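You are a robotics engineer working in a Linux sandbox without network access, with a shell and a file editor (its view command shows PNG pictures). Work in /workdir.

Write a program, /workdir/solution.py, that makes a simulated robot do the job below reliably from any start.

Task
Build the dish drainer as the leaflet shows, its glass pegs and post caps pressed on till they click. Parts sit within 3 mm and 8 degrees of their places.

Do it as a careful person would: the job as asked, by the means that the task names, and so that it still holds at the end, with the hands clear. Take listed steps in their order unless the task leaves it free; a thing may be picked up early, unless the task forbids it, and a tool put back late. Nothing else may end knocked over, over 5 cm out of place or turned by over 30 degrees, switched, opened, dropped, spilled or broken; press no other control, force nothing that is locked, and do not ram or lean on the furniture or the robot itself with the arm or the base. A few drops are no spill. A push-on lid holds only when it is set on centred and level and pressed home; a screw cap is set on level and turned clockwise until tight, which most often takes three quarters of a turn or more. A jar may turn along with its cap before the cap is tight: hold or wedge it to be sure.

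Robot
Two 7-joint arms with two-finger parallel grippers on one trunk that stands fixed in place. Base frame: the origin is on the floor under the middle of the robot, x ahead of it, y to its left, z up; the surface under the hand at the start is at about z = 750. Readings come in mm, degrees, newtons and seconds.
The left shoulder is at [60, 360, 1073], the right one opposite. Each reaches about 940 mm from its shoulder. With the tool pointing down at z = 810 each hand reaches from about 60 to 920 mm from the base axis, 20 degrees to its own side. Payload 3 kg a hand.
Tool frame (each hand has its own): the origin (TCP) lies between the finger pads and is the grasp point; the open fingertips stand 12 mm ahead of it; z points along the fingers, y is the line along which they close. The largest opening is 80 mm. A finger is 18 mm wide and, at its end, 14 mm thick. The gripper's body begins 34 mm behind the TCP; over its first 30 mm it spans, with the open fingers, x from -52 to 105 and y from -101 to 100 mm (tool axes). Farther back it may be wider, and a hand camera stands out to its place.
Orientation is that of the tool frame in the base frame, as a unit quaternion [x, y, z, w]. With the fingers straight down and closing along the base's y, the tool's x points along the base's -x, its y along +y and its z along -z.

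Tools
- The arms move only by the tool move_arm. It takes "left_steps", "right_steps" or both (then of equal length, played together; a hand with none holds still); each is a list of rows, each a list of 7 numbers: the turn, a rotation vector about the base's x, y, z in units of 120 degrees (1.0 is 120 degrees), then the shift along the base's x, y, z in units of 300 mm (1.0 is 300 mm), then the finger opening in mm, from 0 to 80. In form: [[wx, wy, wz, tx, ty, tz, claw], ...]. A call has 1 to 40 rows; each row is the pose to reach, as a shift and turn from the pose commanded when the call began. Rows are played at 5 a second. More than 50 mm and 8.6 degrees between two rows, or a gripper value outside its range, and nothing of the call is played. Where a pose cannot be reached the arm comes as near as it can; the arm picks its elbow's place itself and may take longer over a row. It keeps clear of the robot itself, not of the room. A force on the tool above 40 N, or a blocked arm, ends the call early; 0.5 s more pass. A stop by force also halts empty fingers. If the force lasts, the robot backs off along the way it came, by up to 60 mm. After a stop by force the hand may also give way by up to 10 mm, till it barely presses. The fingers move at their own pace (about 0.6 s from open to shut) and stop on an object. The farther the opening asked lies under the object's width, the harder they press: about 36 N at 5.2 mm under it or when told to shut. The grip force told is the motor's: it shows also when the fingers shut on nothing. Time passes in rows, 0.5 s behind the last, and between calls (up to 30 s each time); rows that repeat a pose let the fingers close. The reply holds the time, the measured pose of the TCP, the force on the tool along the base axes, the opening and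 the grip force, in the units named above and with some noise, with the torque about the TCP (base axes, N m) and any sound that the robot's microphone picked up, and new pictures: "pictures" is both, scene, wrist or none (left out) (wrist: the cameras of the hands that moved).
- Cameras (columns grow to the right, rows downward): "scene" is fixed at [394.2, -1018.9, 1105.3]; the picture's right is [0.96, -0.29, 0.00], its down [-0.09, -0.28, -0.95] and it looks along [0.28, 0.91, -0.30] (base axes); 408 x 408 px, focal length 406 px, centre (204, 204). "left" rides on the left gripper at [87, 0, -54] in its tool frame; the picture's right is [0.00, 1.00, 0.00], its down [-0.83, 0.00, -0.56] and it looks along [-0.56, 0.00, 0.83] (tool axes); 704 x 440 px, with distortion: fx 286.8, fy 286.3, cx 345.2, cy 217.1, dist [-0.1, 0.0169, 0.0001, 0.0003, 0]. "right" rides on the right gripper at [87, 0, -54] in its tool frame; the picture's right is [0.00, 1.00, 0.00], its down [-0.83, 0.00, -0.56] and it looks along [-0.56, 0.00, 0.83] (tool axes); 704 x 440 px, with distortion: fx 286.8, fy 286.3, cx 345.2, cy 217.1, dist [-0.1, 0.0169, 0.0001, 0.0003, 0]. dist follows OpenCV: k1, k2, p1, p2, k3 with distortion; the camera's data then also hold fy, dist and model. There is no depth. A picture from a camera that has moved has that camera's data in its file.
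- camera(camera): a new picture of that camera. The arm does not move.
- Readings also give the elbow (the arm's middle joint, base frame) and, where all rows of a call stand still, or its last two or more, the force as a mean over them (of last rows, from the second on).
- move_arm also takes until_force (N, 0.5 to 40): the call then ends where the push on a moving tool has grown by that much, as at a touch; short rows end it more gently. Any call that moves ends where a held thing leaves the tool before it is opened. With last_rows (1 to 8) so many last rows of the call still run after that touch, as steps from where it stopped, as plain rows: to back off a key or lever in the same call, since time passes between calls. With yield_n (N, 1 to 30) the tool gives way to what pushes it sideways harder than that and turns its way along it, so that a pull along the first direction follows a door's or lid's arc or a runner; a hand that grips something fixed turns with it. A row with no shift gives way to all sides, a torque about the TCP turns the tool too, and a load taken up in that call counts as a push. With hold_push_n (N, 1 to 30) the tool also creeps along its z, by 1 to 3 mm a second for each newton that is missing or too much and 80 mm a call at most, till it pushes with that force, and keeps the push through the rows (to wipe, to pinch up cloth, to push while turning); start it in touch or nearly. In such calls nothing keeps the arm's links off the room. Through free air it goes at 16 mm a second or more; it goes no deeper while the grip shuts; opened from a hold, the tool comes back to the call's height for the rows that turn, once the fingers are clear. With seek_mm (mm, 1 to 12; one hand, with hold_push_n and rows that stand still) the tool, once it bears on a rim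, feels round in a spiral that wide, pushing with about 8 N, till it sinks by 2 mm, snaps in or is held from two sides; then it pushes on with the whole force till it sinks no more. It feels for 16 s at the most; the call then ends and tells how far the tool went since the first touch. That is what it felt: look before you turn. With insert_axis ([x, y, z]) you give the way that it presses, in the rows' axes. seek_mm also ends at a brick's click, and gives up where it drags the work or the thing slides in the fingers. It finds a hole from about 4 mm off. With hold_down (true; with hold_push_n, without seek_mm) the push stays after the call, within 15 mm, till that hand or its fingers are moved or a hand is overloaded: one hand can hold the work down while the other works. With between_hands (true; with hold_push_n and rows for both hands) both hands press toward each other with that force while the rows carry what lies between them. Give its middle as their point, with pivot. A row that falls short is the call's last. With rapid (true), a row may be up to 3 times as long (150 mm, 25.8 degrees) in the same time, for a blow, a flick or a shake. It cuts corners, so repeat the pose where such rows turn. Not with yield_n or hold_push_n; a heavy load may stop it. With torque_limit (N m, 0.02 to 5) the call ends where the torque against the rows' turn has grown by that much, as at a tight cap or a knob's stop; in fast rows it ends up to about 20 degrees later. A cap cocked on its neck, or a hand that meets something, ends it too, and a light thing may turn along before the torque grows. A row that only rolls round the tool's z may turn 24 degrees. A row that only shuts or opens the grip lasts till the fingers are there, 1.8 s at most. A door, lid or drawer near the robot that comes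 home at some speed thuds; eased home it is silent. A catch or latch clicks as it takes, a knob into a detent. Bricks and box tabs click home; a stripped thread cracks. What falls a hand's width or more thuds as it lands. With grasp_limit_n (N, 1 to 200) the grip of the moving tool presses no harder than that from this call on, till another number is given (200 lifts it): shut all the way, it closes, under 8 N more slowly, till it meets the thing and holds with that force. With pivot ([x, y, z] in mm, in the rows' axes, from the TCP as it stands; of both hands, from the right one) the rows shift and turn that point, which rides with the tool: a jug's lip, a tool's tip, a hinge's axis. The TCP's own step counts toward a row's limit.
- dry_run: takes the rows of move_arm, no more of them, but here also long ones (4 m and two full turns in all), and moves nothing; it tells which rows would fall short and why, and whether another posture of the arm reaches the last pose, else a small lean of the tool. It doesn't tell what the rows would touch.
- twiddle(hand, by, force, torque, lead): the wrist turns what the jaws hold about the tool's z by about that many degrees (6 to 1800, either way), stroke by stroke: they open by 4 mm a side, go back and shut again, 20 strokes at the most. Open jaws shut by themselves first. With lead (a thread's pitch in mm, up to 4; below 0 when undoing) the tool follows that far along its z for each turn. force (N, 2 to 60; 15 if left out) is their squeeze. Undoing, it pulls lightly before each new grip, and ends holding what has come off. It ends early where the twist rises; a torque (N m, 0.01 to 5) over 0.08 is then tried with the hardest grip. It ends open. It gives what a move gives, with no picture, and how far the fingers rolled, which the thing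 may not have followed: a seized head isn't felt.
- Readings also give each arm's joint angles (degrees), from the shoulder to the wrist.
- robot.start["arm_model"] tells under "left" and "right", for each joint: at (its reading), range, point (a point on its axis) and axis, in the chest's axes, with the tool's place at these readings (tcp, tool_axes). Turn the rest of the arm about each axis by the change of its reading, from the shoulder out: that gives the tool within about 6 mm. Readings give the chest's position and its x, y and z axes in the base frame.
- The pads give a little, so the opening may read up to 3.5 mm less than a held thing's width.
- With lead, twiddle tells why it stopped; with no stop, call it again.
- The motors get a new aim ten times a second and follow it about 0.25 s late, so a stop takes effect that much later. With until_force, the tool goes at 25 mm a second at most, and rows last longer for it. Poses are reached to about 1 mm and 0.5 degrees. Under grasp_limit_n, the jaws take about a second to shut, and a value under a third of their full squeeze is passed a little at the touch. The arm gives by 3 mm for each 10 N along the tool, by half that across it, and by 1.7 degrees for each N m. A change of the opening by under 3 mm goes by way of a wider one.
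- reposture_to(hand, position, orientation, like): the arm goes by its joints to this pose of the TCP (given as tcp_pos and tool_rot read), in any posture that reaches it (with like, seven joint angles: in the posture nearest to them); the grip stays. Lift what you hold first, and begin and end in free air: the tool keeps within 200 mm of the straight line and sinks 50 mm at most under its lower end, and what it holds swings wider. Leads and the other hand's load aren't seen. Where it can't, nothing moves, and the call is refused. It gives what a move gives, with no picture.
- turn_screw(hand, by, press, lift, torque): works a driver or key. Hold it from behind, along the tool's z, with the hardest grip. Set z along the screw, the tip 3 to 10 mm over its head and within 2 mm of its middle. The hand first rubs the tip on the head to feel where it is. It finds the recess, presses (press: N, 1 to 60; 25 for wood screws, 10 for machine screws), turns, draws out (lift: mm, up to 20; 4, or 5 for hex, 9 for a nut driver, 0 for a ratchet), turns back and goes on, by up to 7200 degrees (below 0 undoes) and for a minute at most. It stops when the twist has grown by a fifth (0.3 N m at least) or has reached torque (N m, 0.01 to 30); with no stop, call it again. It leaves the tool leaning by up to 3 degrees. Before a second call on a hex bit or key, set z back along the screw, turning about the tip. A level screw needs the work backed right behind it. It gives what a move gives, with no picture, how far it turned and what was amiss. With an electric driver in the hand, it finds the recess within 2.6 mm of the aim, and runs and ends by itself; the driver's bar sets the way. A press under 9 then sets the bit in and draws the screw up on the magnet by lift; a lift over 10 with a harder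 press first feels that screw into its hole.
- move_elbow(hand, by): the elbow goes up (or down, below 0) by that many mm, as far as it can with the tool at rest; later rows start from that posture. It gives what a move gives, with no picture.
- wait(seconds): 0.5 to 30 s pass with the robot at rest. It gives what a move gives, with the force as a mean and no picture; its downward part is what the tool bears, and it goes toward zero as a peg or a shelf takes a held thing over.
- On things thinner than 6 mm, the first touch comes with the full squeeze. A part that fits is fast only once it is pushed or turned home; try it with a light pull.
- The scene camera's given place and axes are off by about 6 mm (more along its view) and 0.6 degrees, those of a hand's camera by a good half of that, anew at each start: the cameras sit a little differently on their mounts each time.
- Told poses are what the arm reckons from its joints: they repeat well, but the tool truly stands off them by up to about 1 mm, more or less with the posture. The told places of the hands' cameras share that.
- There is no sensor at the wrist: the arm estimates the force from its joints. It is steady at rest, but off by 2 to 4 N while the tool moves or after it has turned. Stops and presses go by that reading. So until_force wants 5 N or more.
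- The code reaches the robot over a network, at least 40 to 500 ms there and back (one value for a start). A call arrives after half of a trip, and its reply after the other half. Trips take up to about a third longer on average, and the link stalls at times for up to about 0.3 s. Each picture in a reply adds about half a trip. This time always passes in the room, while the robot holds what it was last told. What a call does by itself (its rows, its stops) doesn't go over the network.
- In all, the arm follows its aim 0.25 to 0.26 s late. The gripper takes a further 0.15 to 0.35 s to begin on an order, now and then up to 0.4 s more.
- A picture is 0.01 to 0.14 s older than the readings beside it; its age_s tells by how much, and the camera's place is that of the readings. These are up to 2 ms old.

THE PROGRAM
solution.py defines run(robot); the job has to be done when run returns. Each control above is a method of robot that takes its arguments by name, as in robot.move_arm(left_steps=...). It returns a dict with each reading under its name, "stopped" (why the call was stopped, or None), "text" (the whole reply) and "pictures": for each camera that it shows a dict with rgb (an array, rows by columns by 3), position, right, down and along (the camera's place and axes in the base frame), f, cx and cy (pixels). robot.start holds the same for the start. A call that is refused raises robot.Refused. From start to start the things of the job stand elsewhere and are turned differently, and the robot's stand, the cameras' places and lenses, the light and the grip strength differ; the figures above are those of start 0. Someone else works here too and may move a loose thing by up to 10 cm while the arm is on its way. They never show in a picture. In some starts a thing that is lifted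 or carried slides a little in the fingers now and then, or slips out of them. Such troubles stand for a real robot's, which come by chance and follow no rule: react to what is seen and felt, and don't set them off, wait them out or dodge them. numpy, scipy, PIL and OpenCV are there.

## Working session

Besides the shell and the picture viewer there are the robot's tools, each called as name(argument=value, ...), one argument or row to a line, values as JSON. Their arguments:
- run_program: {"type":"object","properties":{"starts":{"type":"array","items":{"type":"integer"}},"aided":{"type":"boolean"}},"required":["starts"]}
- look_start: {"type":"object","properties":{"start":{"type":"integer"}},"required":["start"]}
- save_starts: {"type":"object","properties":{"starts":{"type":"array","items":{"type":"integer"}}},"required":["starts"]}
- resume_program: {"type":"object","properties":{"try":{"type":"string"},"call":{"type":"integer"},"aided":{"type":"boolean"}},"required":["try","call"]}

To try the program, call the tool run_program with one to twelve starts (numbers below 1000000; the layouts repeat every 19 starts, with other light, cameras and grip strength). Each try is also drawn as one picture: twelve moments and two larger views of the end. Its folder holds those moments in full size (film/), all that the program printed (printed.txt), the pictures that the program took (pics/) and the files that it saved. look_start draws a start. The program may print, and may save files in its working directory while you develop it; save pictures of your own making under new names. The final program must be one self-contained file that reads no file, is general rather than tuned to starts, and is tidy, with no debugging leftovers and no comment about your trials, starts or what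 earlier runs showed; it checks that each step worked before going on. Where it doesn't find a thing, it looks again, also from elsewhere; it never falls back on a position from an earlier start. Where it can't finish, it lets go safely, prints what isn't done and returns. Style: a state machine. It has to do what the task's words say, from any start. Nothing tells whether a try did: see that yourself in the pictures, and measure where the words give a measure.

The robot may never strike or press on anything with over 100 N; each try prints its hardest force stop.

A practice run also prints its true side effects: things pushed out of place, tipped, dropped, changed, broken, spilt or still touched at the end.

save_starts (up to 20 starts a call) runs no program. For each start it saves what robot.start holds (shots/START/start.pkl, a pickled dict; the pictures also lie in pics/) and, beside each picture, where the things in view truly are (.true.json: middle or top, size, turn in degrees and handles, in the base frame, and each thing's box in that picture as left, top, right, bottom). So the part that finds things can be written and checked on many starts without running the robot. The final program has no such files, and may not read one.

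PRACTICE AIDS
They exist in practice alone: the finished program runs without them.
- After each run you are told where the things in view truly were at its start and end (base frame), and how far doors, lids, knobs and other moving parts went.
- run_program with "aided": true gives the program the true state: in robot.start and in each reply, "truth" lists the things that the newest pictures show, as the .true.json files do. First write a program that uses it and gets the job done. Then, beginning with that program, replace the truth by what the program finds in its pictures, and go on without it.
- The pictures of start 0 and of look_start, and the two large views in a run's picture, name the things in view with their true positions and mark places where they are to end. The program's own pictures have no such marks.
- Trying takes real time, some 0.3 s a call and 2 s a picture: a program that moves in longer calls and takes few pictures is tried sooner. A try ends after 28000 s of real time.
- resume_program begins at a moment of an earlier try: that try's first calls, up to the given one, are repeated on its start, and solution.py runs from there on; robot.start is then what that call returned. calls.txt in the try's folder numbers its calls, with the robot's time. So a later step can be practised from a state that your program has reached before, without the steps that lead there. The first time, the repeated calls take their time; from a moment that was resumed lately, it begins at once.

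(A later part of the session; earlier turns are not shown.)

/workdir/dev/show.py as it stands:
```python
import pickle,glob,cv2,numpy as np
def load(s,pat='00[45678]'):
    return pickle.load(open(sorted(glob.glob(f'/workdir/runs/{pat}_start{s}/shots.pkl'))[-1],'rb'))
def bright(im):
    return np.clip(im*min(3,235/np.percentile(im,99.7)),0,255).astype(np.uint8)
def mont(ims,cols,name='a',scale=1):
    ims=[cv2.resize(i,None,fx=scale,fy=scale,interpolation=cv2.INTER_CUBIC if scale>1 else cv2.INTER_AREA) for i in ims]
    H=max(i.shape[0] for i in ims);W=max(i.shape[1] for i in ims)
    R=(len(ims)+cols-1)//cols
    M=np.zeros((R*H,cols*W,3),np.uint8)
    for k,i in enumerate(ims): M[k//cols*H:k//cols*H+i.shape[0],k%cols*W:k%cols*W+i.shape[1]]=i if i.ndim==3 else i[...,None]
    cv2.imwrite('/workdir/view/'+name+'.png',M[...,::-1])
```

View /workdir/view/a.png

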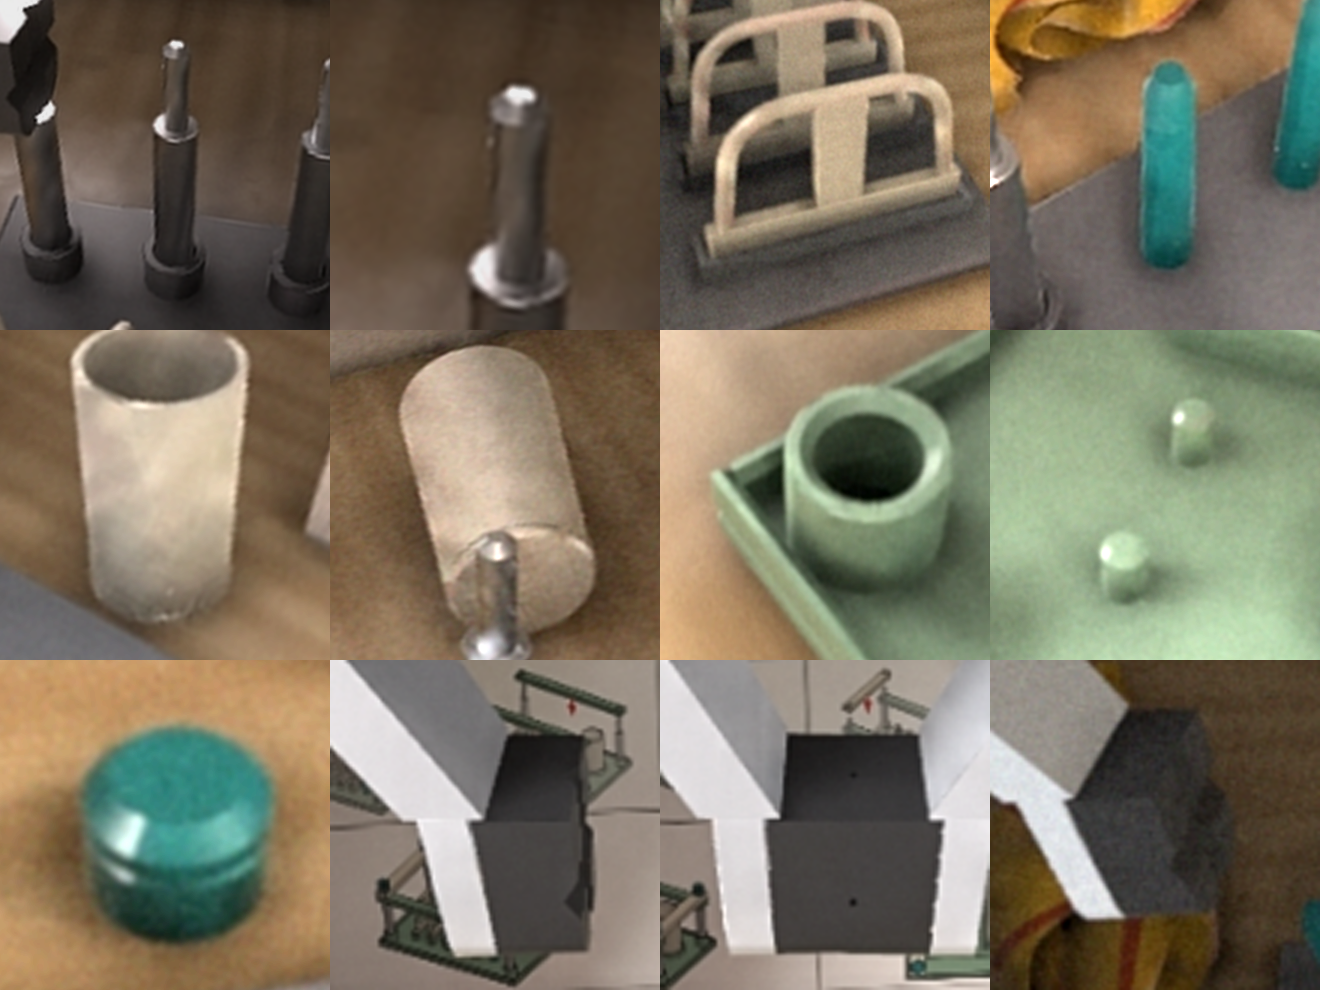

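```bash
mkdir -p /workdir/src; cd /workdir; cat > src/a_geometry.py <<'E'
import itertools

import cv2
import numpy as np
from scipy import ndimage
from scipy.spatial.transform import Rotation

# ---------------------------------------------------------------- poses (4 x 4, mm, degrees)

UP = np.array([0.0, 0.0, 1.0])


def unit(v):
    v = np.asarray(v, float)
    return v / (np.linalg.norm(v, axis=-1, keepdims=True) + 1e-12)


def turn(vector):
    return Rotation.from_rotvec(vector, degrees=True).as_matrix()


def turn_of(matrix):
    return Rotation.from_matrix(matrix).as_rotvec(degrees=True)


def pose(position=(0, 0, 0), rotation=np.eye(3)):
    result = np.eye(4)
    result[:3, :3], result[:3, 3] = rotation, position
    return result


def flat(x, y, z, yaw=0.0):
    return pose((x, y, z), turn((0, 0, yaw)))


def inverse(a):
    return pose(-a[:3, :3].T @ a[:3, 3], a[:3, :3].T)


def apply(a, points):
    return np.asarray(points, float) @ a[:3, :3].T + a[:3, 3]


def shifted(a, by):
    return pose(a[:3, 3] + by, a[:3, :3])


def nudged(a, six):
    """The pose shifted and turned, in its own axes."""
    return a @ pose(six[:3], turn(six[3:]))


def offset(a, b):
    """The six numbers that nudge a to b."""
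    step = inverse(a) @ b
    return np.r_[step[:3, 3], turn_of(step[:3, :3])]


def distance(a, b):
    return np.linalg.norm(a[:3, 3] - b[:3, 3])


def heading(a):
    return np.degrees(np.arctan2(a[1, 0], a[0, 0]))


def angle(u, v):
    return np.degrees(np.arccos(np.clip(unit(u) @ unit(v), -1, 1)))


def swing(u, v):
    """The shortest rotation that takes direction u to direction v."""
    return turn(unit(np.cross(u, v) + [1e-9, 0, 0]) * angle(u, v))


E
cat > src/b_shapes.py <<'E'
# ---------------------------------------------------------------- shapes

class Shape:
    """A rigid body as edges that a camera sees and as solids that hide things or stand in the way.

    An edge sample is a point, a tangent and a radius; the radius is not zero on the outline of a round rod.
    """

    def __init__(self, spacing=4.0):
        self.spacing = spacing
        self.edges = np.zeros((0, 7))
        self.solids = []

    def _add(self, points, tangents, radii=0.0):
        rows = np.zeros((len(points), 7))
        rows[:, :3], rows[:, 3:6], rows[:, 6] = points, unit(tangents), radii
        self.edges = np.vstack([self.edges, rows])

    def _steps(self, length, least=1):
        count = max(least, int(round(length / self.spacing)))
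        return (np.arange(count) + 0.5) / count

    def line(self, a, b, radius_a=0.0, radius_b=0.0):
        along = np.subtract(b, a)
        steps = self._steps(np.linalg.norm(along))
        self._add(a + steps[:, None] * along, along, radius_a + steps * (radius_b - radius_a))

    def rod(self, a, b, radius_a, radius_b=None):
        radius_b = radius_b or radius_a
        self.line(a, b, radius_a, radius_b)
        self.line(b, a, radius_b, radius_a)

    def ring(self, centre, radius):
        angles = 2 * np.pi * self._steps(2 * np.pi * radius, 16)
        cos, sin, zero = np.cos(angles), np.sin(angles), 0 * angles
        self._add(centre + radius * np.c_[cos, sin, zero], np.c_[-sin, cos, zero])

    def rectangle(self, centre, half_x, half_y):
        corners = centre + np.array([[1, 1, 0], [-1, 1, 0], [-1, -1, 0], [1, -1, 0]]) * [half_x, half_y, 0]
        for k in range(4):
            self.line(corners[k - 1], corners[k])

    def box(self, x, y, low, high, half_x, half_y):
        self.solids.append((False, np.array([x, y, (low + high) / 2]), np.array([half_x, half_y, (high - low) / 2])))

    def cylinder(self, x, y, low, high, radius):
        self.solids.append((True, np.array([x, y, (low + high) / 2]), np.array([radius, radius, (high - low) / 2])))

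    def outline(self, eye):
        """Edge points and tangents as seen from an eye, all in the shape's own frame."""
        points, tangents, radii = self.edges[:, :3], self.edges[:, 3:6], self.edges[:, 6:]
        toward = eye - points
        toward -= tangents * np.sum(toward * tangents, -1, keepdims=True)
        span = np.linalg.norm(toward, axis=-1, keepdims=True) + 1e-9
        share = np.minimum(radii / span, 1)
        toward /= span
        return points + radii * (share * toward + np.sqrt(1 - share ** 2) * np.cross(tangents, toward)), tangents

    def hides(self, points, eye, grow):
        """Which of the points lie behind a solid, grown by so many mm."""
        way = eye - points + 1e-9
        hidden = np.zeros(len(points), bool)
        for is_round, centre, half in self.solids:
            start, half = points - centre, half + grow
            first, second = (-half - start) / way, (half - start) / way
            enter, leave = np.minimum(first, second).max(1), np.maximum(first, second).min(1)
            if is_round:
                square = np.sum(way[:, :2] ** 2, 1)
                middle = -np.sum(start[:, :2] * way[:, :2], 1) / square
                chord = middle ** 2 - (np.sum(start[:, :2] ** 2, 1) - half[0] ** 2) / square
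                chord = np.sqrt(np.maximum(chord, 0))
                enter, leave = np.maximum(enter, middle - chord), np.minimum(leave, middle + chord)
            hidden |= np.minimum(leave, 1) > np.maximum(enter, 0)
        return hidden

    def gap(self, points):
        """Signed distance from points to the solids."""
        best = np.full(points.shape[:-1], np.inf)
        for is_round, centre, half in self.solids:
            out = np.abs(points - centre)
            if is_round:
                out[..., 0], out[..., 1] = np.hypot(out[..., 0], out[..., 1]), 0
            out -= half
            best = np.minimum(best, np.linalg.norm(np.maximum(out, 0), axis=-1) + np.minimum(out.max(-1), 0))
        return best


E
cat > dev/ident.py <<'E'
import sys; sys.path.insert(0,'/workdir/dev')
from show import *
exec(open('/workdir/src/a_geometry.py').read()+open('/workdir/src/b_shapes.py').read())
np.set_printoptions(precision=2,suppress=True,linewidth=200)
c_,s_=np.cos(np.radians(34.2)),np.sin(np.radians(34.2))
MOUNT=pose((86.7,0,-53.6),np.array([[0,1,0],[-c_,0,-s_],[-s_,0,c_]]).T)
class V:
    def __init__(s,shot):
        p=shot['pic']; s.p=p; s.hand=shot['hand']; s.tag=shot['tag']
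        s.told=pose(p['position'],Rotation.from_matrix(np.array([p['right'],p['down'],p['along']]).T).as_matrix())
        s.tool=pose(*shot['pose'])
        s.w=int(s.tag[4:]) if s.tag.startswith('claw') else 80
        im=p['rgb'].astype(np.float32); im/=np.percentile(im,90)
        s.im=np.log(cv2.GaussianBlur(im,(0,0),.6)+.5)
    def proj(s,c,k=(0,0,0,0)):
        p=s.p
        x,y=c[...,0]/c[...,2],c[...,1]/c[...,2];r=x*x+y*y;k1,k2,p1,p2,k3=p['dist'];g=(1+(k1+k[3]/100)*r+k2*r*r)*(1+k[0]/100)
        return np.stack([p['f']*(x*g+2*p1*x*y+p2*(r+2*x*x))+p['cx']+k[1],p['fy']*(y*g+p1*(r+2*y*y)+2*p2*x*y)+p['cy']+k[2]],-1)
def hand(w):
    h=Shape()
    for sg in(-1,1):
        h.box(0,sg*(w/2+7),-9,12,9,8); h.box(0,sg*(w/2+15),-22,-5,11,11); h.box(0,sg*(w/2+15),-45,-18,12,16)
    h.box(0,0,-70,-37,22,100)
    return h
def match(v,uv,n,rng):
    st=np.arange(-rng-1,rng+1.01,.5); t=np.c_[-n[:,1],n[:,0]]
    prof=0
    for o in(-1.2,0,1.2):
        q=(uv[:,None]+st[None,:,None]*n[:,None]+o*t[:,None]).astype(np.float32)
        prof=prof+cv2.remap(v.im,q[...,0],q[...,1],cv2.INTER_CUBIC)/3
    g=np.linalg.norm(prof[:,2:]-prof[:,:-2],axis=2); st=st[2:-2]
    a,b,c=g[:,:-2],g[:,1:-1],g[:,2:]
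    pk=(b>=a)&(b>c)&(b>.02)
    sc=pk*np.sqrt(b)*np.exp(-.5*(st/(rng*.6))**2)
    k=sc.argmax(1);i=np.arange(len(k))
    d=st[k]+.25*(a[i,k]-c[i,k])/(a[i,k]-2*b[i,k]+c[i,k]-1e-9)
    return d,np.where(sc[i,k]>0,b[i,k],0)
def solve(P,sig,items,ranges,verbose=True,P0=None):
    """items: list of (view, fn(P)->(shape,T_cam_obj,intr), deps, occl fn)"""
    P=dict(P);P0=dict(P0 or P);names=list(sig);idx={n:i for i,n in enumerate(names)}
    def pts(v,fn,P):
        sh,T,k=fn(P); eye=inverse(T)[:3,3]; X,Tn=sh.outline(eye); return sh,T,k,eye,X,Tn
    for rng in ranges:
        H=np.diag([1/sig[n]**2 for n in names]);g=H@np.array([P0[n]-P[n] for n in names]);stat=[];res=[]
        for v,fn,deps,selfonly in items:
            sh,T,k,eye,X,Tn=pts(v,fn,P);C=apply(T,X)
            uv=v.proj(C,k);ok=~sh.hides(X,eye,-.3)&(C[:,2]>20)&(uv>8).all(1)&(uv<[696,432]).all(1)
            if selfonly is not True: ok&=~hand(v.w).hides(apply(MOUNT,C),MOUNT[:3,3],4)
            if callable(selfonly):
                for osh,oT in selfonly(P): ok&=~osh.hides(apply(inverse(oT),C),inverse(oT)[:3,3],1.5)
            t=v.proj(apply(T,X+Tn*.5),k)-uv;t=unit(t);n=np.c_[-t[:,1],t[:,0]][ok];uv=uv[ok]
            if ok.sum()<3: res.append(None);continue
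            d,s=match(v,uv,n,rng);sc=max(.4,rng/4)
            w=np.minimum(s/.06,1)/(1+(d/sc)**2)**2/sc**2/4
            deps=[x for x in deps if x in idx];J=[]
            for x in deps:
                Q=dict(P);Q[x]+=1e-4;_,T2,k2,_,X2,_=pts(v,fn,Q)
                J.append(np.sum((v.proj(apply(T2,X2[ok]),k2)-uv)*n,1)/1e-4 if len(X2)==len(X) else 0*d)
            J=np.array(J).T;ii=[idx[x] for x in deps]
            H[np.ix_(ii,ii)]+=J.T@(J*w[:,None]);g[ii]+=J.T@(w*d)
            stat.append(np.mean((np.abs(d)<.6)&(s>0)));res.append((uv,n,d,s))
        dx=np.linalg.solve(H,g)
        for n,x in zip(names,dx):P[n]+=x
    if verbose: print('inl',np.array(stat),np.mean(stat).round(3))
    return P,res
def overlay(v,r,scale=3,pad=10):
    uv,n,d,s=r;lo=np.maximum(uv.min(0).astype(int)-pad,0);hi=uv.max(0).astype(int)+pad
    im=cv2.resize(bright(v.p['rgb'][lo[1]:hi[1],lo[0]:hi[0]]),None,fx=scale,fy=scale,interpolation=cv2.INTER_CUBIC)
    for p,dd,ss in zip((uv-lo+.5)*scale-.5,d,s): cv2.circle(im,tuple(int(round(x)) for x in p),1,(0,0,255) if abs(dd)<.6 and ss>0 else (255,0,0),-1)
    return im
def six(P,n): return np.array([P[n+str(i)] for i in range(6)])
def base(P):
    b=Shape(6)
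    b.rectangle((0,0,P['rimz']),P['L'],P['W']); b.rectangle((0,0,P['rimz']),P['L']-P['rimt'],P['W']-P['rimt']); b.rectangle((0,0,P['z0']),P['L0'],P['W0'])
    b.box(0,0,0,8,150,95)
    for sg in(-1,1):
        b.box(sg*(P['L']-1.5),0,0,P['rimz'],1.5,P['W']);b.box(0,sg*(P['W']-1.5),0,P['rimz'],P['L'],1.5)
        for sy in(-1,1):
            b.ring((sg*P['sx'],sy*P['sy'],P['sz']),P['sR']);b.ring((sg*P['sx'],sy*P['sy'],P['szi']),P['sr']);b.cylinder(sg*P['sx'],sy*P['sy'],0,P['szi'],P['sR'])
    for k in range(5):
        x=P['hx']+k*P['hp'];b.rectangle((x,0,P['hz']),P['hW'],P['hL']);b.rectangle((x,0,P['hzi']),P['hw'],P['hl']);b.box(x,0,0,P['hzi'],P['hW'],P['hL'])
    b.ring((P['cx'],P['cy'],P['cz']),P['cR']);b.ring((P['cx'],P['cy'],P['czi']),P['cr'])
    for x in('px0','px1'): b.ring((P[x],P['py'],P['pz']),P['pr']);b.rod((P[x],P['py'],9),(P[x],P['py'],17),P['pR'])
    return b
G=dict(rimz=14,L=150,W=95,L0=150,W0=95,z0=0,rimt=3,sx=130,sy=75,sz=32,sR=13,szi=30,sr=8.5,hx=-90,hp=32,hz=22,hW=7.5,hL=54,hzi=20.5,hw=3.5,hl=50.5,cx=90,cy=28,cz=20,cR=28,czi=19,cr=24.5,px0=74,px1=106,py=-39,pz=18,pr=4,pR=4)
def cam(P,s,v): return nudged(v.told,six(P,f'{s}{v.hand}'))
def intr(P,s,v): return [P.get(f'{s}{v.hand}k{i}',0) for i in range(4)]
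E
cat > dev/id_base.py <<'E'
from ident import *
P=dict(G);sig={};items=[]
S=[1,11,12,16,7,4]
for s in S:
    D=load(s);t=D['truth'][0]
    for n,x,sg in zip('xyza',[*t['centre'][:2],750,t['yaw']],[1,1,.3,1]):P[f'{s}{n}']=x;sig[f'{s}{n}']=sg
    for h in('left','right'):
        for i in range(6):P[f'{s}{h}{i}']=0;sig[f'{s}{h}{i}']=3 if i<3 else .4
        for i in range(4):P[f'{s}{h}k{i}']=0
    for j,sh in enumerate(D['shots']):
        if j not in(2,3,4,5,6,7,8,9,12,13,14,15):continue
        v=V(sh)
        fn=lambda P,s=s,v=v:(cache(P),inverse(cam(P,s,v))@flat(*[P[f'{s}{n}'] for n in 'xyza']),intr(P,s,v))
        items.append((v,fn,list(G)+[f'{s}{n}' for n in 'xyza']+[f'{s}{v.hand}{i}' for i in range(6)]+[f'{s}{v.hand}k{i}' for i in range(4)],False))
C={}
def cache(P):
    k=tuple(P[n] for n in G)
    if k not in C:C[k]=base(P)
    return C[k]
P0=dict(P)
P,res=solve(P,sig,items,[7,7,6,5,4,3,3])
sig.update({n:3 for n in G})
P,res=solve(P,sig,items,[4,4,3,3,3,2,2,2,2,2],P0=P0)
print({n:round(P[n],2) for n in G}.__repr__().replace('np.float64',''))
for s in S:
    for h in('left','right'): sig.update({f'{s}{h}k0':1,f'{s}{h}k1':2,f'{s}{h}k2':2,f'{s}{h}k3':1})
P,res=solve(P,sig,items,[3,2,2,2,2,2,2,2],P0=P0)
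print({n:round(P[n],2) for n in G}.__repr__().replace('np.float64',''))
for s in S:
    print(s,np.array([P[f'{s}{n}']-P0[f'{s}{n}'] for n in 'xyza']))
    for h in('left','right'):print('   ',six(P,f'{s}{h}'),np.array([P[f'{s}{h}k{i}'] for i in range(4)]))
pickle.dump(P,open('P.pkl','wb'))
mont([overlay(items[i][0],res[i],2.3) for i in(3,15,27,40)],2)
E
cd dev; time python3 id_base.py
```

```text
inl [0.28 0.38 0.3  0.42 0.42 0.29 0.37 0.26 0.49 0.37 0.38 0.36 0.32 0.41 0.39 0.44 0.42 0.43 0.35 0.34 0.34 0.44 0.36 0.25 0.51 0.51 0.36 0.34 0.34 0.39 0.35 0.27 0.37 0.37 0.31 0.3  0.39 0.37 0.3
 0.39 0.35 0.37 0.47 0.3  0.38 0.35 0.38 0.32 0.46 0.45 0.39 0.42 0.48 0.53 0.4  0.41 0.41 0.4  0.37 0.24 0.41 0.43 0.36 0.36 0.36 0.3  0.28 0.44 0.43 0.38 0.3  0.36] 0.375
inl [0.34 0.4  0.37 0.4  0.47 0.37 0.42 0.32 0.52 0.36 0.41 0.33 0.42 0.61 0.38 0.57 0.6  0.61 0.42 0.37 0.43 0.58 0.41 0.39 0.65 0.72 0.45 0.35 0.44 0.41 0.39 0.39 0.41 0.49 0.48 0.36 0.43 0.53 0.33
 0.39 0.44 0.43 0.49 0.35 0.49 0.34 0.36 0.37 0.53 0.52 0.5  0.54 0.64 0.62 0.58 0.52 0.56 0.54 0.47 0.38 0.48 0.47 0.48 0.34 0.5  0.45 0.33 0.41 0.38 0.36 0.4  0.47] 0.45
{'rimz': (14.11), 'L': (149.82), 'W': (94.82), 'L0': (148.23), 'W0': (93.9), 'z0': (-3.58), 'rimt': (2.22), 'sx': (130.79), 'sy': (75.43), 'sz': (31.48), 'sR': (12.6), 'szi': (29.6), 'sr': (8.67), 'hx': (-91.31), 'hp': (32.42), 'hz': (21.97), 'hW': (7.5), 'hL': (54.16), 'hzi': (20.12), 'hw': (3.3), 'hl': (50.42), 'cx': (89.6), 'cy': (27.68), 'cz': (18.94), 'cR': (27.71), 'czi': (18.85), 'cr': (24.92), 'px0': (73.04), 'px1': (106.23), 'py': (-39.56), 'pz': (17.93), 'pr': (3.72), 'pR': (3.55)}
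inl [0.45 0.38 0.38 0.41 0.46 0.37 0.44 0.37 0.46 0.35 0.43 0.37 0.6  0.76 0.53 0.67 0.62 0.75 0.52 0.48 0.5  0.71 0.33 0.42 0.72 0.78 0.46 0.37 0.43 0.41 0.41 0.43 0.42 0.48 0.53 0.41 0.45 0.53 0.35
 0.41 0.46 0.45 0.55 0.37 0.48 0.42 0.38 0.41 0.69 0.62 0.64 0.65 0.71 0.7  0.67 0.64 0.59 0.66 0.66 0.39 0.47 0.48 0.5  0.34 0.49 0.49 0.38 0.42 0.4  0.35 0.41 0.44] 0.495
{'rimz': (14.35), 'L': (149.81), 'W': (94.92), 'L0': (149.26), 'W0': (93.92), 'z0': (-3.34), 'rimt': (2.16), 'sx': (131.1), 'sy': (75.65), 'sz': (31.24), 'sR': (12.49), 'szi': (29.53), 'sr': (8.79), 'hx': (-91.96), 'hp': (32.66), 'hz': (21.85), 'hW': (7.5), 'hL': (54.34), 'hzi': (20.07), 'hw': (3.14), 'hl': (50.2), 'cx': (89.41), 'cy': (27.54), 'cz': (18.61), 'cR': (27.56), 'czi': (19.21), 'cr': (25.01), 'px0': (72.65), 'px1': (106.34), 'py': (-39.8), 'pz': (18.41), 'pr': (3.56), 'pR': (3.5)}
1 [-0.26  1.49 -0.37  0.29]
    [ 1.11 -2.79  1.28 -0.31  0.04 -0.41] [-0.36  0.3  -0.35  0.43]
    [ 1.65 -0.35 -0.87  0.2   0.36 -0.05] [ 0.38  3.02 -0.4   0.01]
11 [ 0.65  0.67 -0.02  0.57]
    [-0.75 -0.02 -2.38  0.04  0.6   0.05] [-0.63  3.51 -1.67 -0.16]
    [ 0.41  3.14 -2.43  0.27 -0.09  0.23] [-1.05 -0.5   1.18  0.26]
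12 [0.39 0.02 0.03 0.1 ]
    [ 0.5   1.15 -0.54  0.22 -0.42 -0.31] [-0.25 -0.96  0.84 -0.38]
    [ 1.65 -0.47 -1.66 -0.01  0.03 -0.14] [-0.06  1.18  0.26  0.11]
16 [ 0.33 -0.44 -0.18  0.1 ]
    [-0.87  1.33 -0.99  0.41 -0.04  0.05] [ 0.36 -1.42 -1.14 -0.13]
    [-1.35 -3.11  2.96 -0.19  0.21 -0.08] [-0.9  -0.45 -0.88  0.03]
7 [ 0.27  0.1   0.68 -0.13]
    [ 0.97 -0.03 -2.82 -0.07 -0.28  0.53] [ 0.34 -2.31  0.52 -0.34]
    [-0.35  1.2   0.5  -0.09 -0.11  0.03] [-1.22 -0.87  1.68  0.15]
4 [ 0.19 -0.63 -0.2   0.  ]
    [ 3.78 -1.07  1.71  0.15 -0.57 -0.29] [-0.12  0.04 -0.77  0.36]
    [-3.77  0.58 -1.48  0.34  0.28 -0.06] [ 0.17 -1.8   0.23 -0.14]
real	0m25.551s
user	0m45.510s
sys	0m0.247s
```

View /workdir/view/a.png

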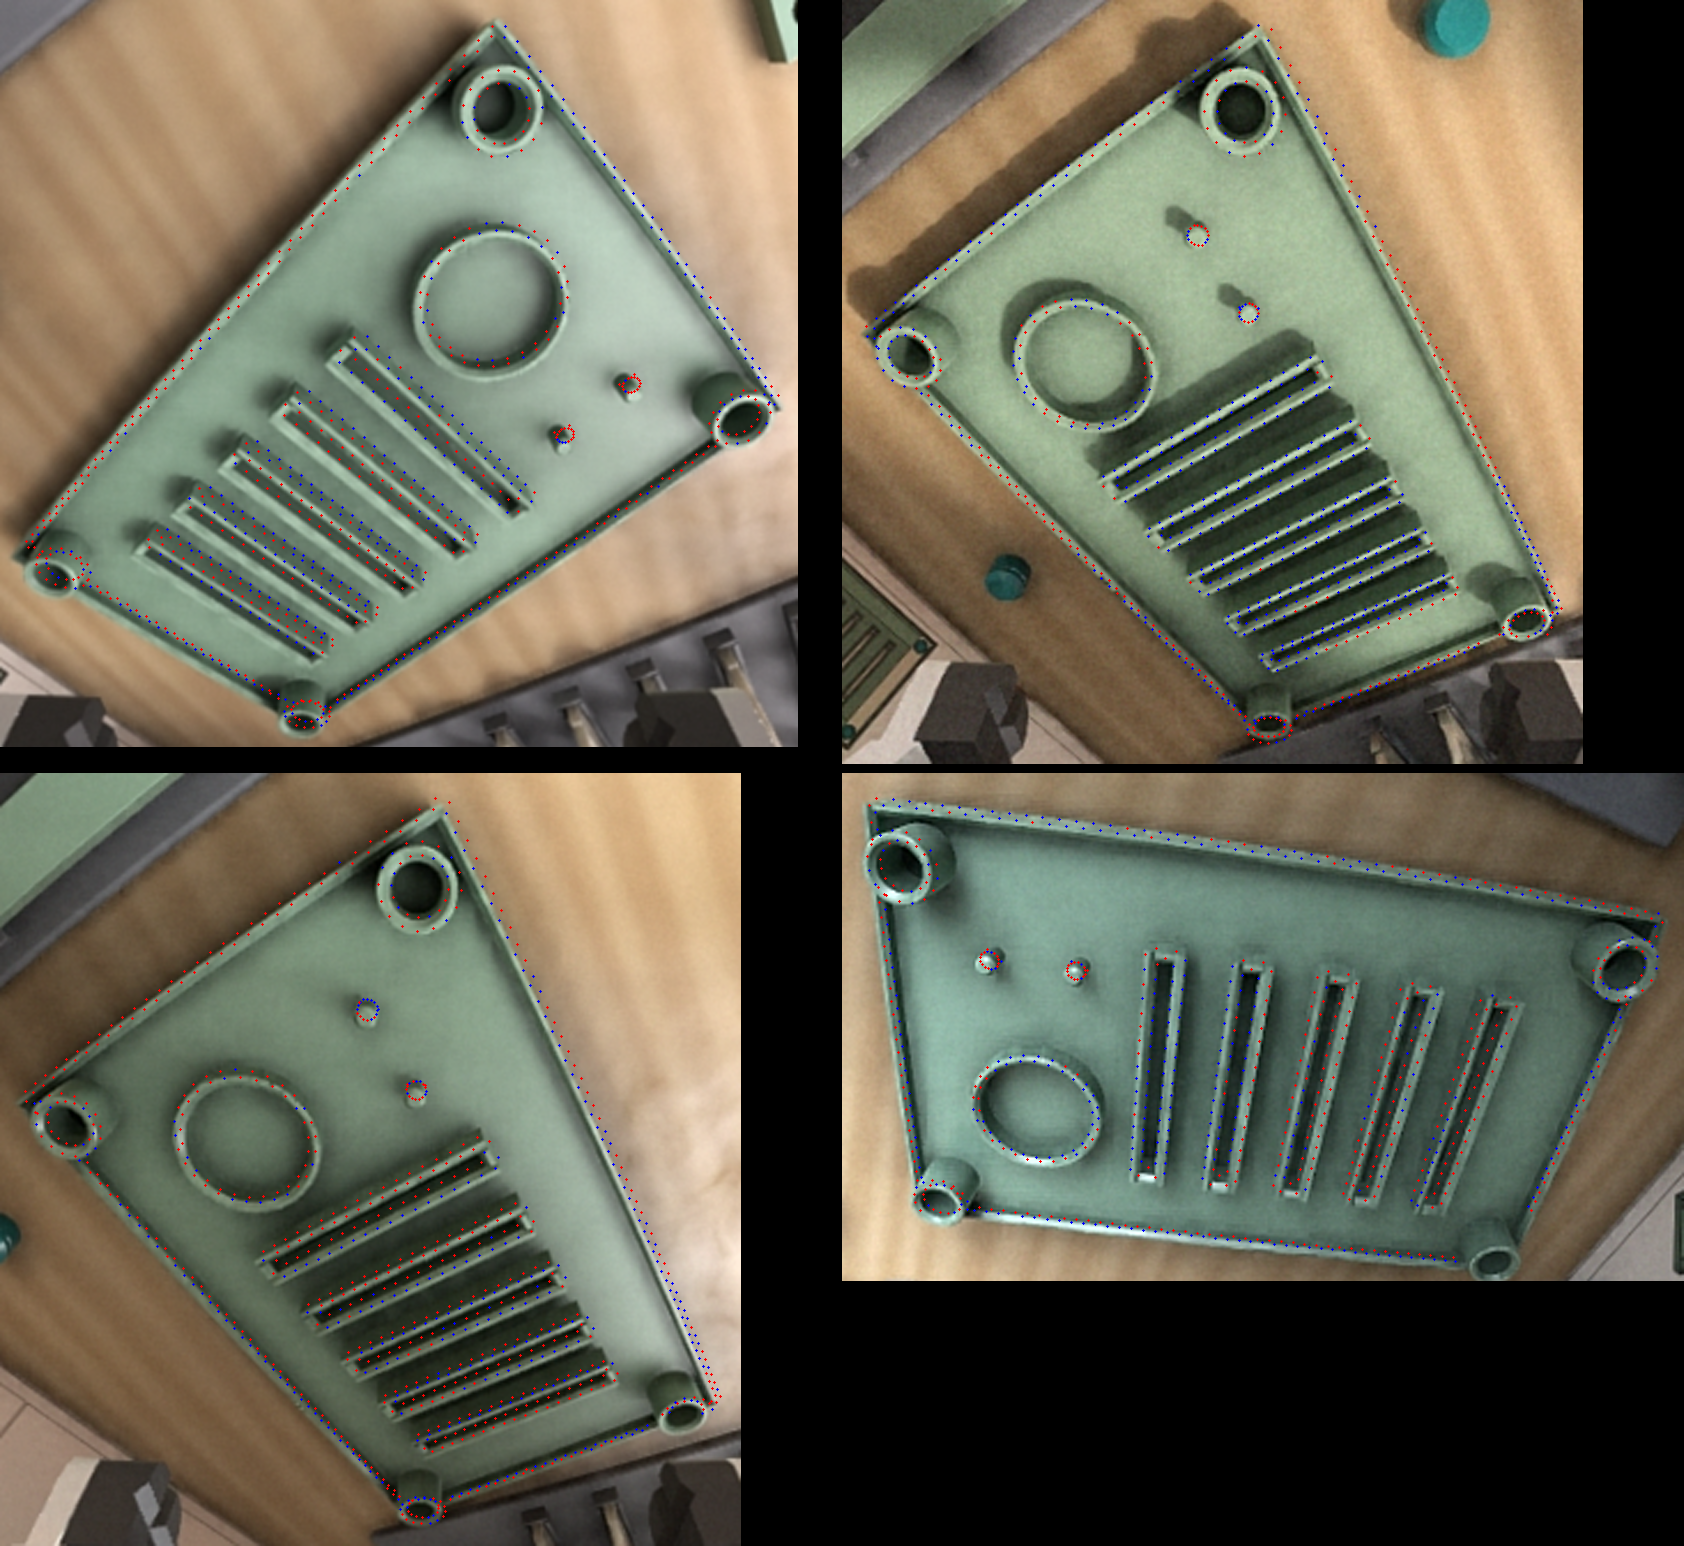

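```bash
cd /workdir; cat > src/b_shapes.py <<'E'
# ---------------------------------------------------------------- shapes

# How the face beside an edge differs from what is seen beyond it, as weights on log red, green, blue.
ANY = (0.0, 0.0, 0.0)
BRIGHTER = (0.58, 0.58, 0.58)
DARKER = (-0.58, -0.58, -0.58)
GREENER = (-1.6, 1.6, 0.0)
PALER = (0.0, 0.3, 1.2)


class Shape:
    """A rigid body as edges that a camera sees and as solids that hide things or stand in the way.

    An edge sample holds a point, a tangent with its face on the left, that face's normal, the normal of the face
    that must be turned away for the edge to count (zero: it always counts), a colour cue and, on a rod, a radius.
    """

    def __init__(self, spacing=4.0):
        self.spacing = spacing
        self.edges = np.zeros((0, 16))
        self.solids = []

    def _add(self, points, tangents, face, beyond, cue, radii=0.0):
        rows = np.zeros((len(points), 16))
        for k, column in enumerate((points, unit(tangents), face, beyond, cue)):
            rows[:, 3 * k:3 * k + 3] = column
        rows[:, 15] = radii
        self.edges = np.vstack([self.edges, rows])

    def _steps(self, length, least=1):
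        count = max(least, int(round(length / self.spacing)))
        return (np.arange(count) + 0.5) / count

    def line(self, a, b, cue, face=0.0, beyond=0.0, radii=(0.0, 0.0)):
        along = np.subtract(b, a)
        steps = self._steps(np.linalg.norm(along))
        self._add(a + steps[:, None] * along, along, face, beyond, cue, np.interp(steps, (0, 1), radii))

    def rod(self, a, b, cue, radius_a, radius_b):
        self.line(a, b, cue, radii=(radius_a, radius_b))
        self.line(b, a, cue, radii=(radius_b, radius_a))

    def ring(self, centre, radius, cue, way=1, face=(0, 1), beyond=(0, 0)):
        """A level circle, its face inside (way 1) or outside (way -1); normals as (outward, upward)."""
        angles = 2 * np.pi * self._steps(2 * np.pi * radius, 16)
        out = np.c_[np.cos(angles), np.sin(angles), 0 * angles]
        self._add(centre + radius * out, way * np.cross(UP, out), face[0] * out + face[1] * UP,
                  beyond[0] * out + beyond[1] * UP, cue)

    def rectangle(self, centre, half_x, half_y, cue, way=1):
        corners = centre + np.array([[1, 1, 0], [-1, 1, 0], [-1, -1, 0], [1, -1, 0]])[::way] * [half_x, half_y, 0]
        for k in range(4):
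            self.line(corners[k - 1], corners[k], cue, UP)

    def block_outline(self, centre, half, cue):
        faces = np.vstack([np.eye(3), -np.eye(3)])
        for face, beyond in itertools.product(faces, faces):
            if face @ beyond == 0:
                middle, along = centre + (face + beyond) * half, np.cross(face, beyond) * half
                self.line(middle - along, middle + along, cue, face, beyond)

    def lathe_outline(self, profile, cue):
        """The outline of a convex body of revolution, from (radius, height) pairs going up."""
        profile = np.array(profile, float)
        normals = [(0, -1), *unit(np.diff(profile, axis=0)[:, ::-1] * [1, -1]), (0, 1)]
        for (radius, z), below, above in zip(profile, normals, normals[1:]):
            self.ring((0, 0, z), radius, cue, 1, above, below)
            self.ring((0, 0, z), radius, cue, -1, below, above)
        for (radius_a, a), (radius_b, b) in zip(profile, profile[1:]):
            if b - a > 4 * abs(radius_a - radius_b):
                self.rod((0, 0, a), (0, 0, b), cue, radius_a, radius_b)

    def box(self, x, y, low, high, half_x, half_y):
        self.solids.append((False, np.array([x, y, (low + high) / 2]), np.array([half_x, half_y, (high - low) / 2])))

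    def cylinder(self, x, y, low, high, radius):
        self.solids.append((True, np.array([x, y, (low + high) / 2]), np.array([radius, radius, (high - low) / 2])))

    def outline(self, eye):
        """Edge points, tangents and which of them face an eye, all in the shape's own frame."""
        points, tangents, face, beyond, _, radii = np.hsplit(self.edges, range(3, 16, 3))
        toward = eye - points
        facing = (np.sum(toward * face, -1) >= 0) & (np.sum(toward * beyond, -1) <= 0)
        toward = toward - tangents * np.sum(toward * tangents, -1, keepdims=True)
        span = np.linalg.norm(toward, axis=-1, keepdims=True) + 1e-9
        share, toward = np.minimum(radii / span, 1), toward / span
        points = points + radii * (share * toward + np.sqrt(1 - share ** 2) * np.cross(tangents, toward))
        return points, tangents, facing & (share[..., 0] < 0.7)

    def hides(self, points, eye, grow):
        """Which of the points lie behind a solid, grown by so many mm."""
        way = eye - points + 1e-9
        hidden = np.zeros(len(points), bool)
        for is_round, centre, half in self.solids:
            start, half = points - centre, half + grow
            first, second = (-half - start) / way, (half - start) / way
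            enter, leave = np.minimum(first, second).max(1), np.maximum(first, second).min(1)
            if is_round:
                square = np.sum(way[:, :2] ** 2, 1)
                middle = -np.sum(start[:, :2] * way[:, :2], 1) / square
                chord = middle ** 2 - (np.sum(start[:, :2] ** 2, 1) - half[0] ** 2) / square
                chord = np.sqrt(np.maximum(chord, 0))
                enter, leave = np.maximum(enter, middle - chord), np.minimum(leave, middle + chord)
            hidden |= np.minimum(leave, 1) > np.maximum(enter, 0)
        return hidden

    def gap(self, points):
        """Signed distance from points to the solids."""
        best = np.full(points.shape[:-1], np.inf)
        for is_round, centre, half in self.solids:
            out = np.abs(points - centre)
            if is_round:
                out[..., 0], out[..., 1] = np.hypot(out[..., 0], out[..., 1]), 0
            out -= half
            best = np.minimum(best, np.linalg.norm(np.maximum(out, 0), axis=-1) + np.minimum(out.max(-1), 0))
        return best


E
cd dev; python3 - <<'E'
s=open('ident.py').read()
s=s.replace("def match(v,uv,n,rng):","def match(v,uv,n,rng,cue):")
s=s.replace("g=np.linalg.norm(prof[:,2:]-prof[:,:-2],axis=2);","g=prof[:,:-2]-prof[:,2:]; g=np.where(cue.any(1)[:,None],np.maximum(np.sum(g*cue[:,None],2),0),np.linalg.norm(g,axis=2));")
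s=s.replace("X,Tn=sh.outline(eye); return sh,T,k,eye,X,Tn","X,Tn,fa=sh.outline(eye); return sh,T,k,eye,X,(Tn,fa)")
s=s.replace("sh,T,k,eye,X,Tn=pts(v,fn,P);","sh,T,k,eye,X,(Tn,fa)=pts(v,fn,P);").replace("ok=~sh.hides(X,eye,-.3)","ok=fa&~sh.hides(X,eye,-.3)")
s=s.replace("match(v,uv,n,rng);","match(v,uv,n,rng,sh.edges[ok,12:15]);")
s=s.replace("sc=max(.4,rng/4)","sc=max(.5,rng/2.5)")
i=s.index('def base(P)');j=s.index('def cam(')
s=s[:i]+'''def base(P):
    b=Shape(6)
    b.rectangle((0,0,P['rimz']),P['L']-P['rimt'],P['W']-P['rimt'],BRIGHTER,-1); b.block_outline((0,0,(P['z0']+P['z1'])/2),(P['L'],P['W'],(P['z1']-P['z0'])/2),GREENER)
    for sg in(-1,1):
        for sy in(-1,1):
            b.ring((sg*P['sx'],sy*P['sy'],P['sz']),P['sR'],BRIGHTER);b.ring((sg*P['sx'],sy*P['sy'],P['szi']),P['sr'],BRIGHTER,-1);b.cylinder(sg*P['sx'],sy*P['sy'],0,P['szi'],P['sR'])
    for k in range(5):
        x=P['hx']+k*P['hp'];b.rectangle((x,P['hy'],P['hz']),P['hW'],P['hL'],BRIGHTER);b.rectangle((x,P['hy'],P['hzi']),P['hw'],P['hl'],BRIGHTER,-1);b.box(x,0,0,P['hzi'],P['hW'],P['hL'])
    b.ring((P['cx'],P['cy'],P['cz']),P['cR'],BRIGHTER);b.ring((P['cx'],P['cy'],P['czi']),P['cr'],BRIGHTER,-1)
    for x in('px0','px1'): b.ring((P[x],P['py'],P['pz']),P['pr'],BRIGHTER)
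    return b
G=dict(rimz=14,L=150,W=95,z0=0,z1=14,rimt=3,sx=131,sy=76,sz=32,sR=13,szi=30,sr=8.5,hy=0,hx=-92,hp=33,hz=22,hW=7.5,hL=54,hzi=20.5,hw=3.5,hl=50.5,cx=90,cy=28,cz=20,cR=28,czi=19,cr=24.5,px0=74,px1=106,py=-39,pz=18,pr=4)
'''+s[j:]
open('ident.py','w').write(s)
s=open('id_base.py').read()
s=s.replace("[7,7,6,5,4,3,3]","[9,9,8,8,7,7,6,6,5,5]").replace("[4,4,3,3,3,2,2,2,2,2]","[6,6,5,5,5,4,4,4,3,3,3,2,2,2,2,2]").replace("2.3) for i in(3,15,27,40)","2) for i in(3,15)")
open('id_base.py','w').write(s)
E
time python3 id_base.py
```

```text
inl [0.48 0.55 0.49 0.24 0.38 0.2  0.55 0.5  0.51 0.47 0.52 0.55 0.48 0.56 0.57 0.57 0.53 0.55 0.42 0.41 0.44 0.35 0.57 0.38 0.49 0.63 0.57 0.23 0.56 0.2  0.54 0.52 0.53 0.4  0.53 0.47 0.52 0.46 0.56
 0.55 0.39 0.32 0.57 0.49 0.49 0.34 0.49 0.32 0.51 0.56 0.51 0.57 0.61 0.6  0.49 0.45 0.53 0.39 0.61 0.35 0.28 0.54 0.52 0.23 0.34 0.27 0.4  0.38 0.46 0.48 0.45 0.41] 0.464
inl [0.69 0.79 0.33 0.22 0.64 0.59 0.74 0.86 0.85 0.73 0.81 0.86 0.9  0.87 0.66 0.7  0.79 0.54 0.89 0.85 0.89 0.65 0.85 0.69 0.87 0.8  0.53 0.43 0.68 0.2  0.85 0.79 0.88 0.82 0.87 0.84 0.75 0.7  0.59
 0.55 0.68 0.51 0.87 0.77 0.72 0.71 0.69 0.69 0.85 0.89 0.77 0.73 0.84 0.76 0.87 0.84 0.89 0.77 0.91 0.75 0.83 0.84 0.81 0.43 0.69 0.63 0.83 0.69 0.8  0.44 0.68 0.28] 0.722
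{'rimz': (15.03), 'L': (149.98), 'W': (94.97), 'z0': (4.7), 'z1': (18.0), 'rimt': (3.44), 'sx': (132.15), 'sy': (76.12), 'sz': (31.51), 'sR': (12.54), 'szi': (30.1), 'sr': (8.12), 'hy': (-0.08), 'hx': (-94.01), 'hp': (33.02), 'hz': (24.12), 'hW': (7.5), 'hL': (55.01), 'hzi': (22.0), 'hw': (3.22), 'hl': (50.57), 'cx': (88.12), 'cy': (25.82), 'cz': (21.44), 'cR': (28.58), 'czi': (19.54), 'cr': (24.68), 'px0': (71.89), 'px1': (105.9), 'py': (-40.71), 'pz': (21.4), 'pr': (3.17)}
inl [0.75 0.75 0.36 0.24 0.63 0.65 0.76 0.87 0.85 0.72 0.8  0.89 0.9  0.85 0.67 0.63 0.86 0.58 0.88 0.86 0.89 0.67 0.86 0.75 0.88 0.81 0.41 0.51 0.77 0.23 0.83 0.82 0.89 0.83 0.89 0.85 0.76 0.77 0.57
 0.55 0.71 0.54 0.86 0.75 0.73 0.71 0.72 0.73 0.86 0.85 0.78 0.76 0.84 0.78 0.87 0.85 0.9  0.77 0.93 0.77 0.86 0.82 0.87 0.49 0.75 0.77 0.83 0.7  0.81 0.43 0.61 0.25] 0.735
{'rimz': (15.21), 'L': (149.95), 'W': (94.94), 'z0': (4.9), 'z1': (17.96), 'rimt': (3.59), 'sx': (132.12), 'sy': (76.1), 'sz': (31.45), 'sR': (12.53), 'szi': (30.07), 'sr': (8.13), 'hy': (-0.07), 'hx': (-93.99), 'hp': (33.0), 'hz': (24.08), 'hW': (7.5), 'hL': (54.99), 'hzi': (21.98), 'hw': (3.22), 'hl': (50.54), 'cx': (88.07), 'cy': (25.79), 'cz': (21.45), 'cR': (28.57), 'czi': (19.54), 'cr': (24.65), 'px0': (71.92), 'px1': (105.88), 'py': (-40.69), 'pz': (21.34), 'pr': (3.18)}
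1 [-0.24  1.81 -0.33  0.03]
    [ 2.51 -1.65  3.44  0.22 -0.19 -0.33] [ 0.75 -0.07 -0.58 -0.28]
    [-2.25  1.62  6.37  0.52  0.14  0.28] [-0.43 -2.85  1.65  0.18]
11 [0.55 0.31 0.12 0.52]
    [-0.83  2.01 -6.85 -0.09  0.13  0.11] [-0.28  0.7  -1.17 -0.15]
    [ 0.96  0.18 -9.46  0.12 -0.44  0.37] [ 0.06 -2.27 -1.88  0.06]
12 [-0.68  0.38  0.08 -0.01]
    [-2.21 -2.46 -2.14  0.08 -0.2   0.09] [ 0.11 -0.84 -0.86 -0.19]
    [-0.37  1.59 -2.27  0.15  0.12 -0.15] [-0.52 -0.8   1.57  0.07]
16 [ 0.3  -0.55 -0.04  0.19]
    [ 0.74  3.63  1.04  0.11  0.08 -0.06] [-0.07  0.83  0.01 -0.07]
    [-1.66 -0.15  2.74  0.02 -0.1   0.11] [-0.65 -3.07  1.4  -0.18]
7 [ 0.46 -0.58  0.44 -0.03]
    [ 4.42  0.43 -5.9   0.05 -0.2   0.43] [-0.03  0.62 -0.6   0.04]
    [ 0.77 -1.01 -5.84 -0.11 -0.07 -0.1 ] [-0.07  0.25 -1.2   0.08]
4 [ 0.01  0.67 -0.08 -0.03]
    [ 3.97 -3.51  2.03  0.1  -0.27 -0.27] [ 0.93  2.45 -1.11 -0.11]
    [-4.17 -0.11 -0.29  0.57 -0.21 -0.14] [-0.11 -3.75  0.44 -0.05]
real	0m44.921s
user	1m21.034s
sys	0m0.307s
```

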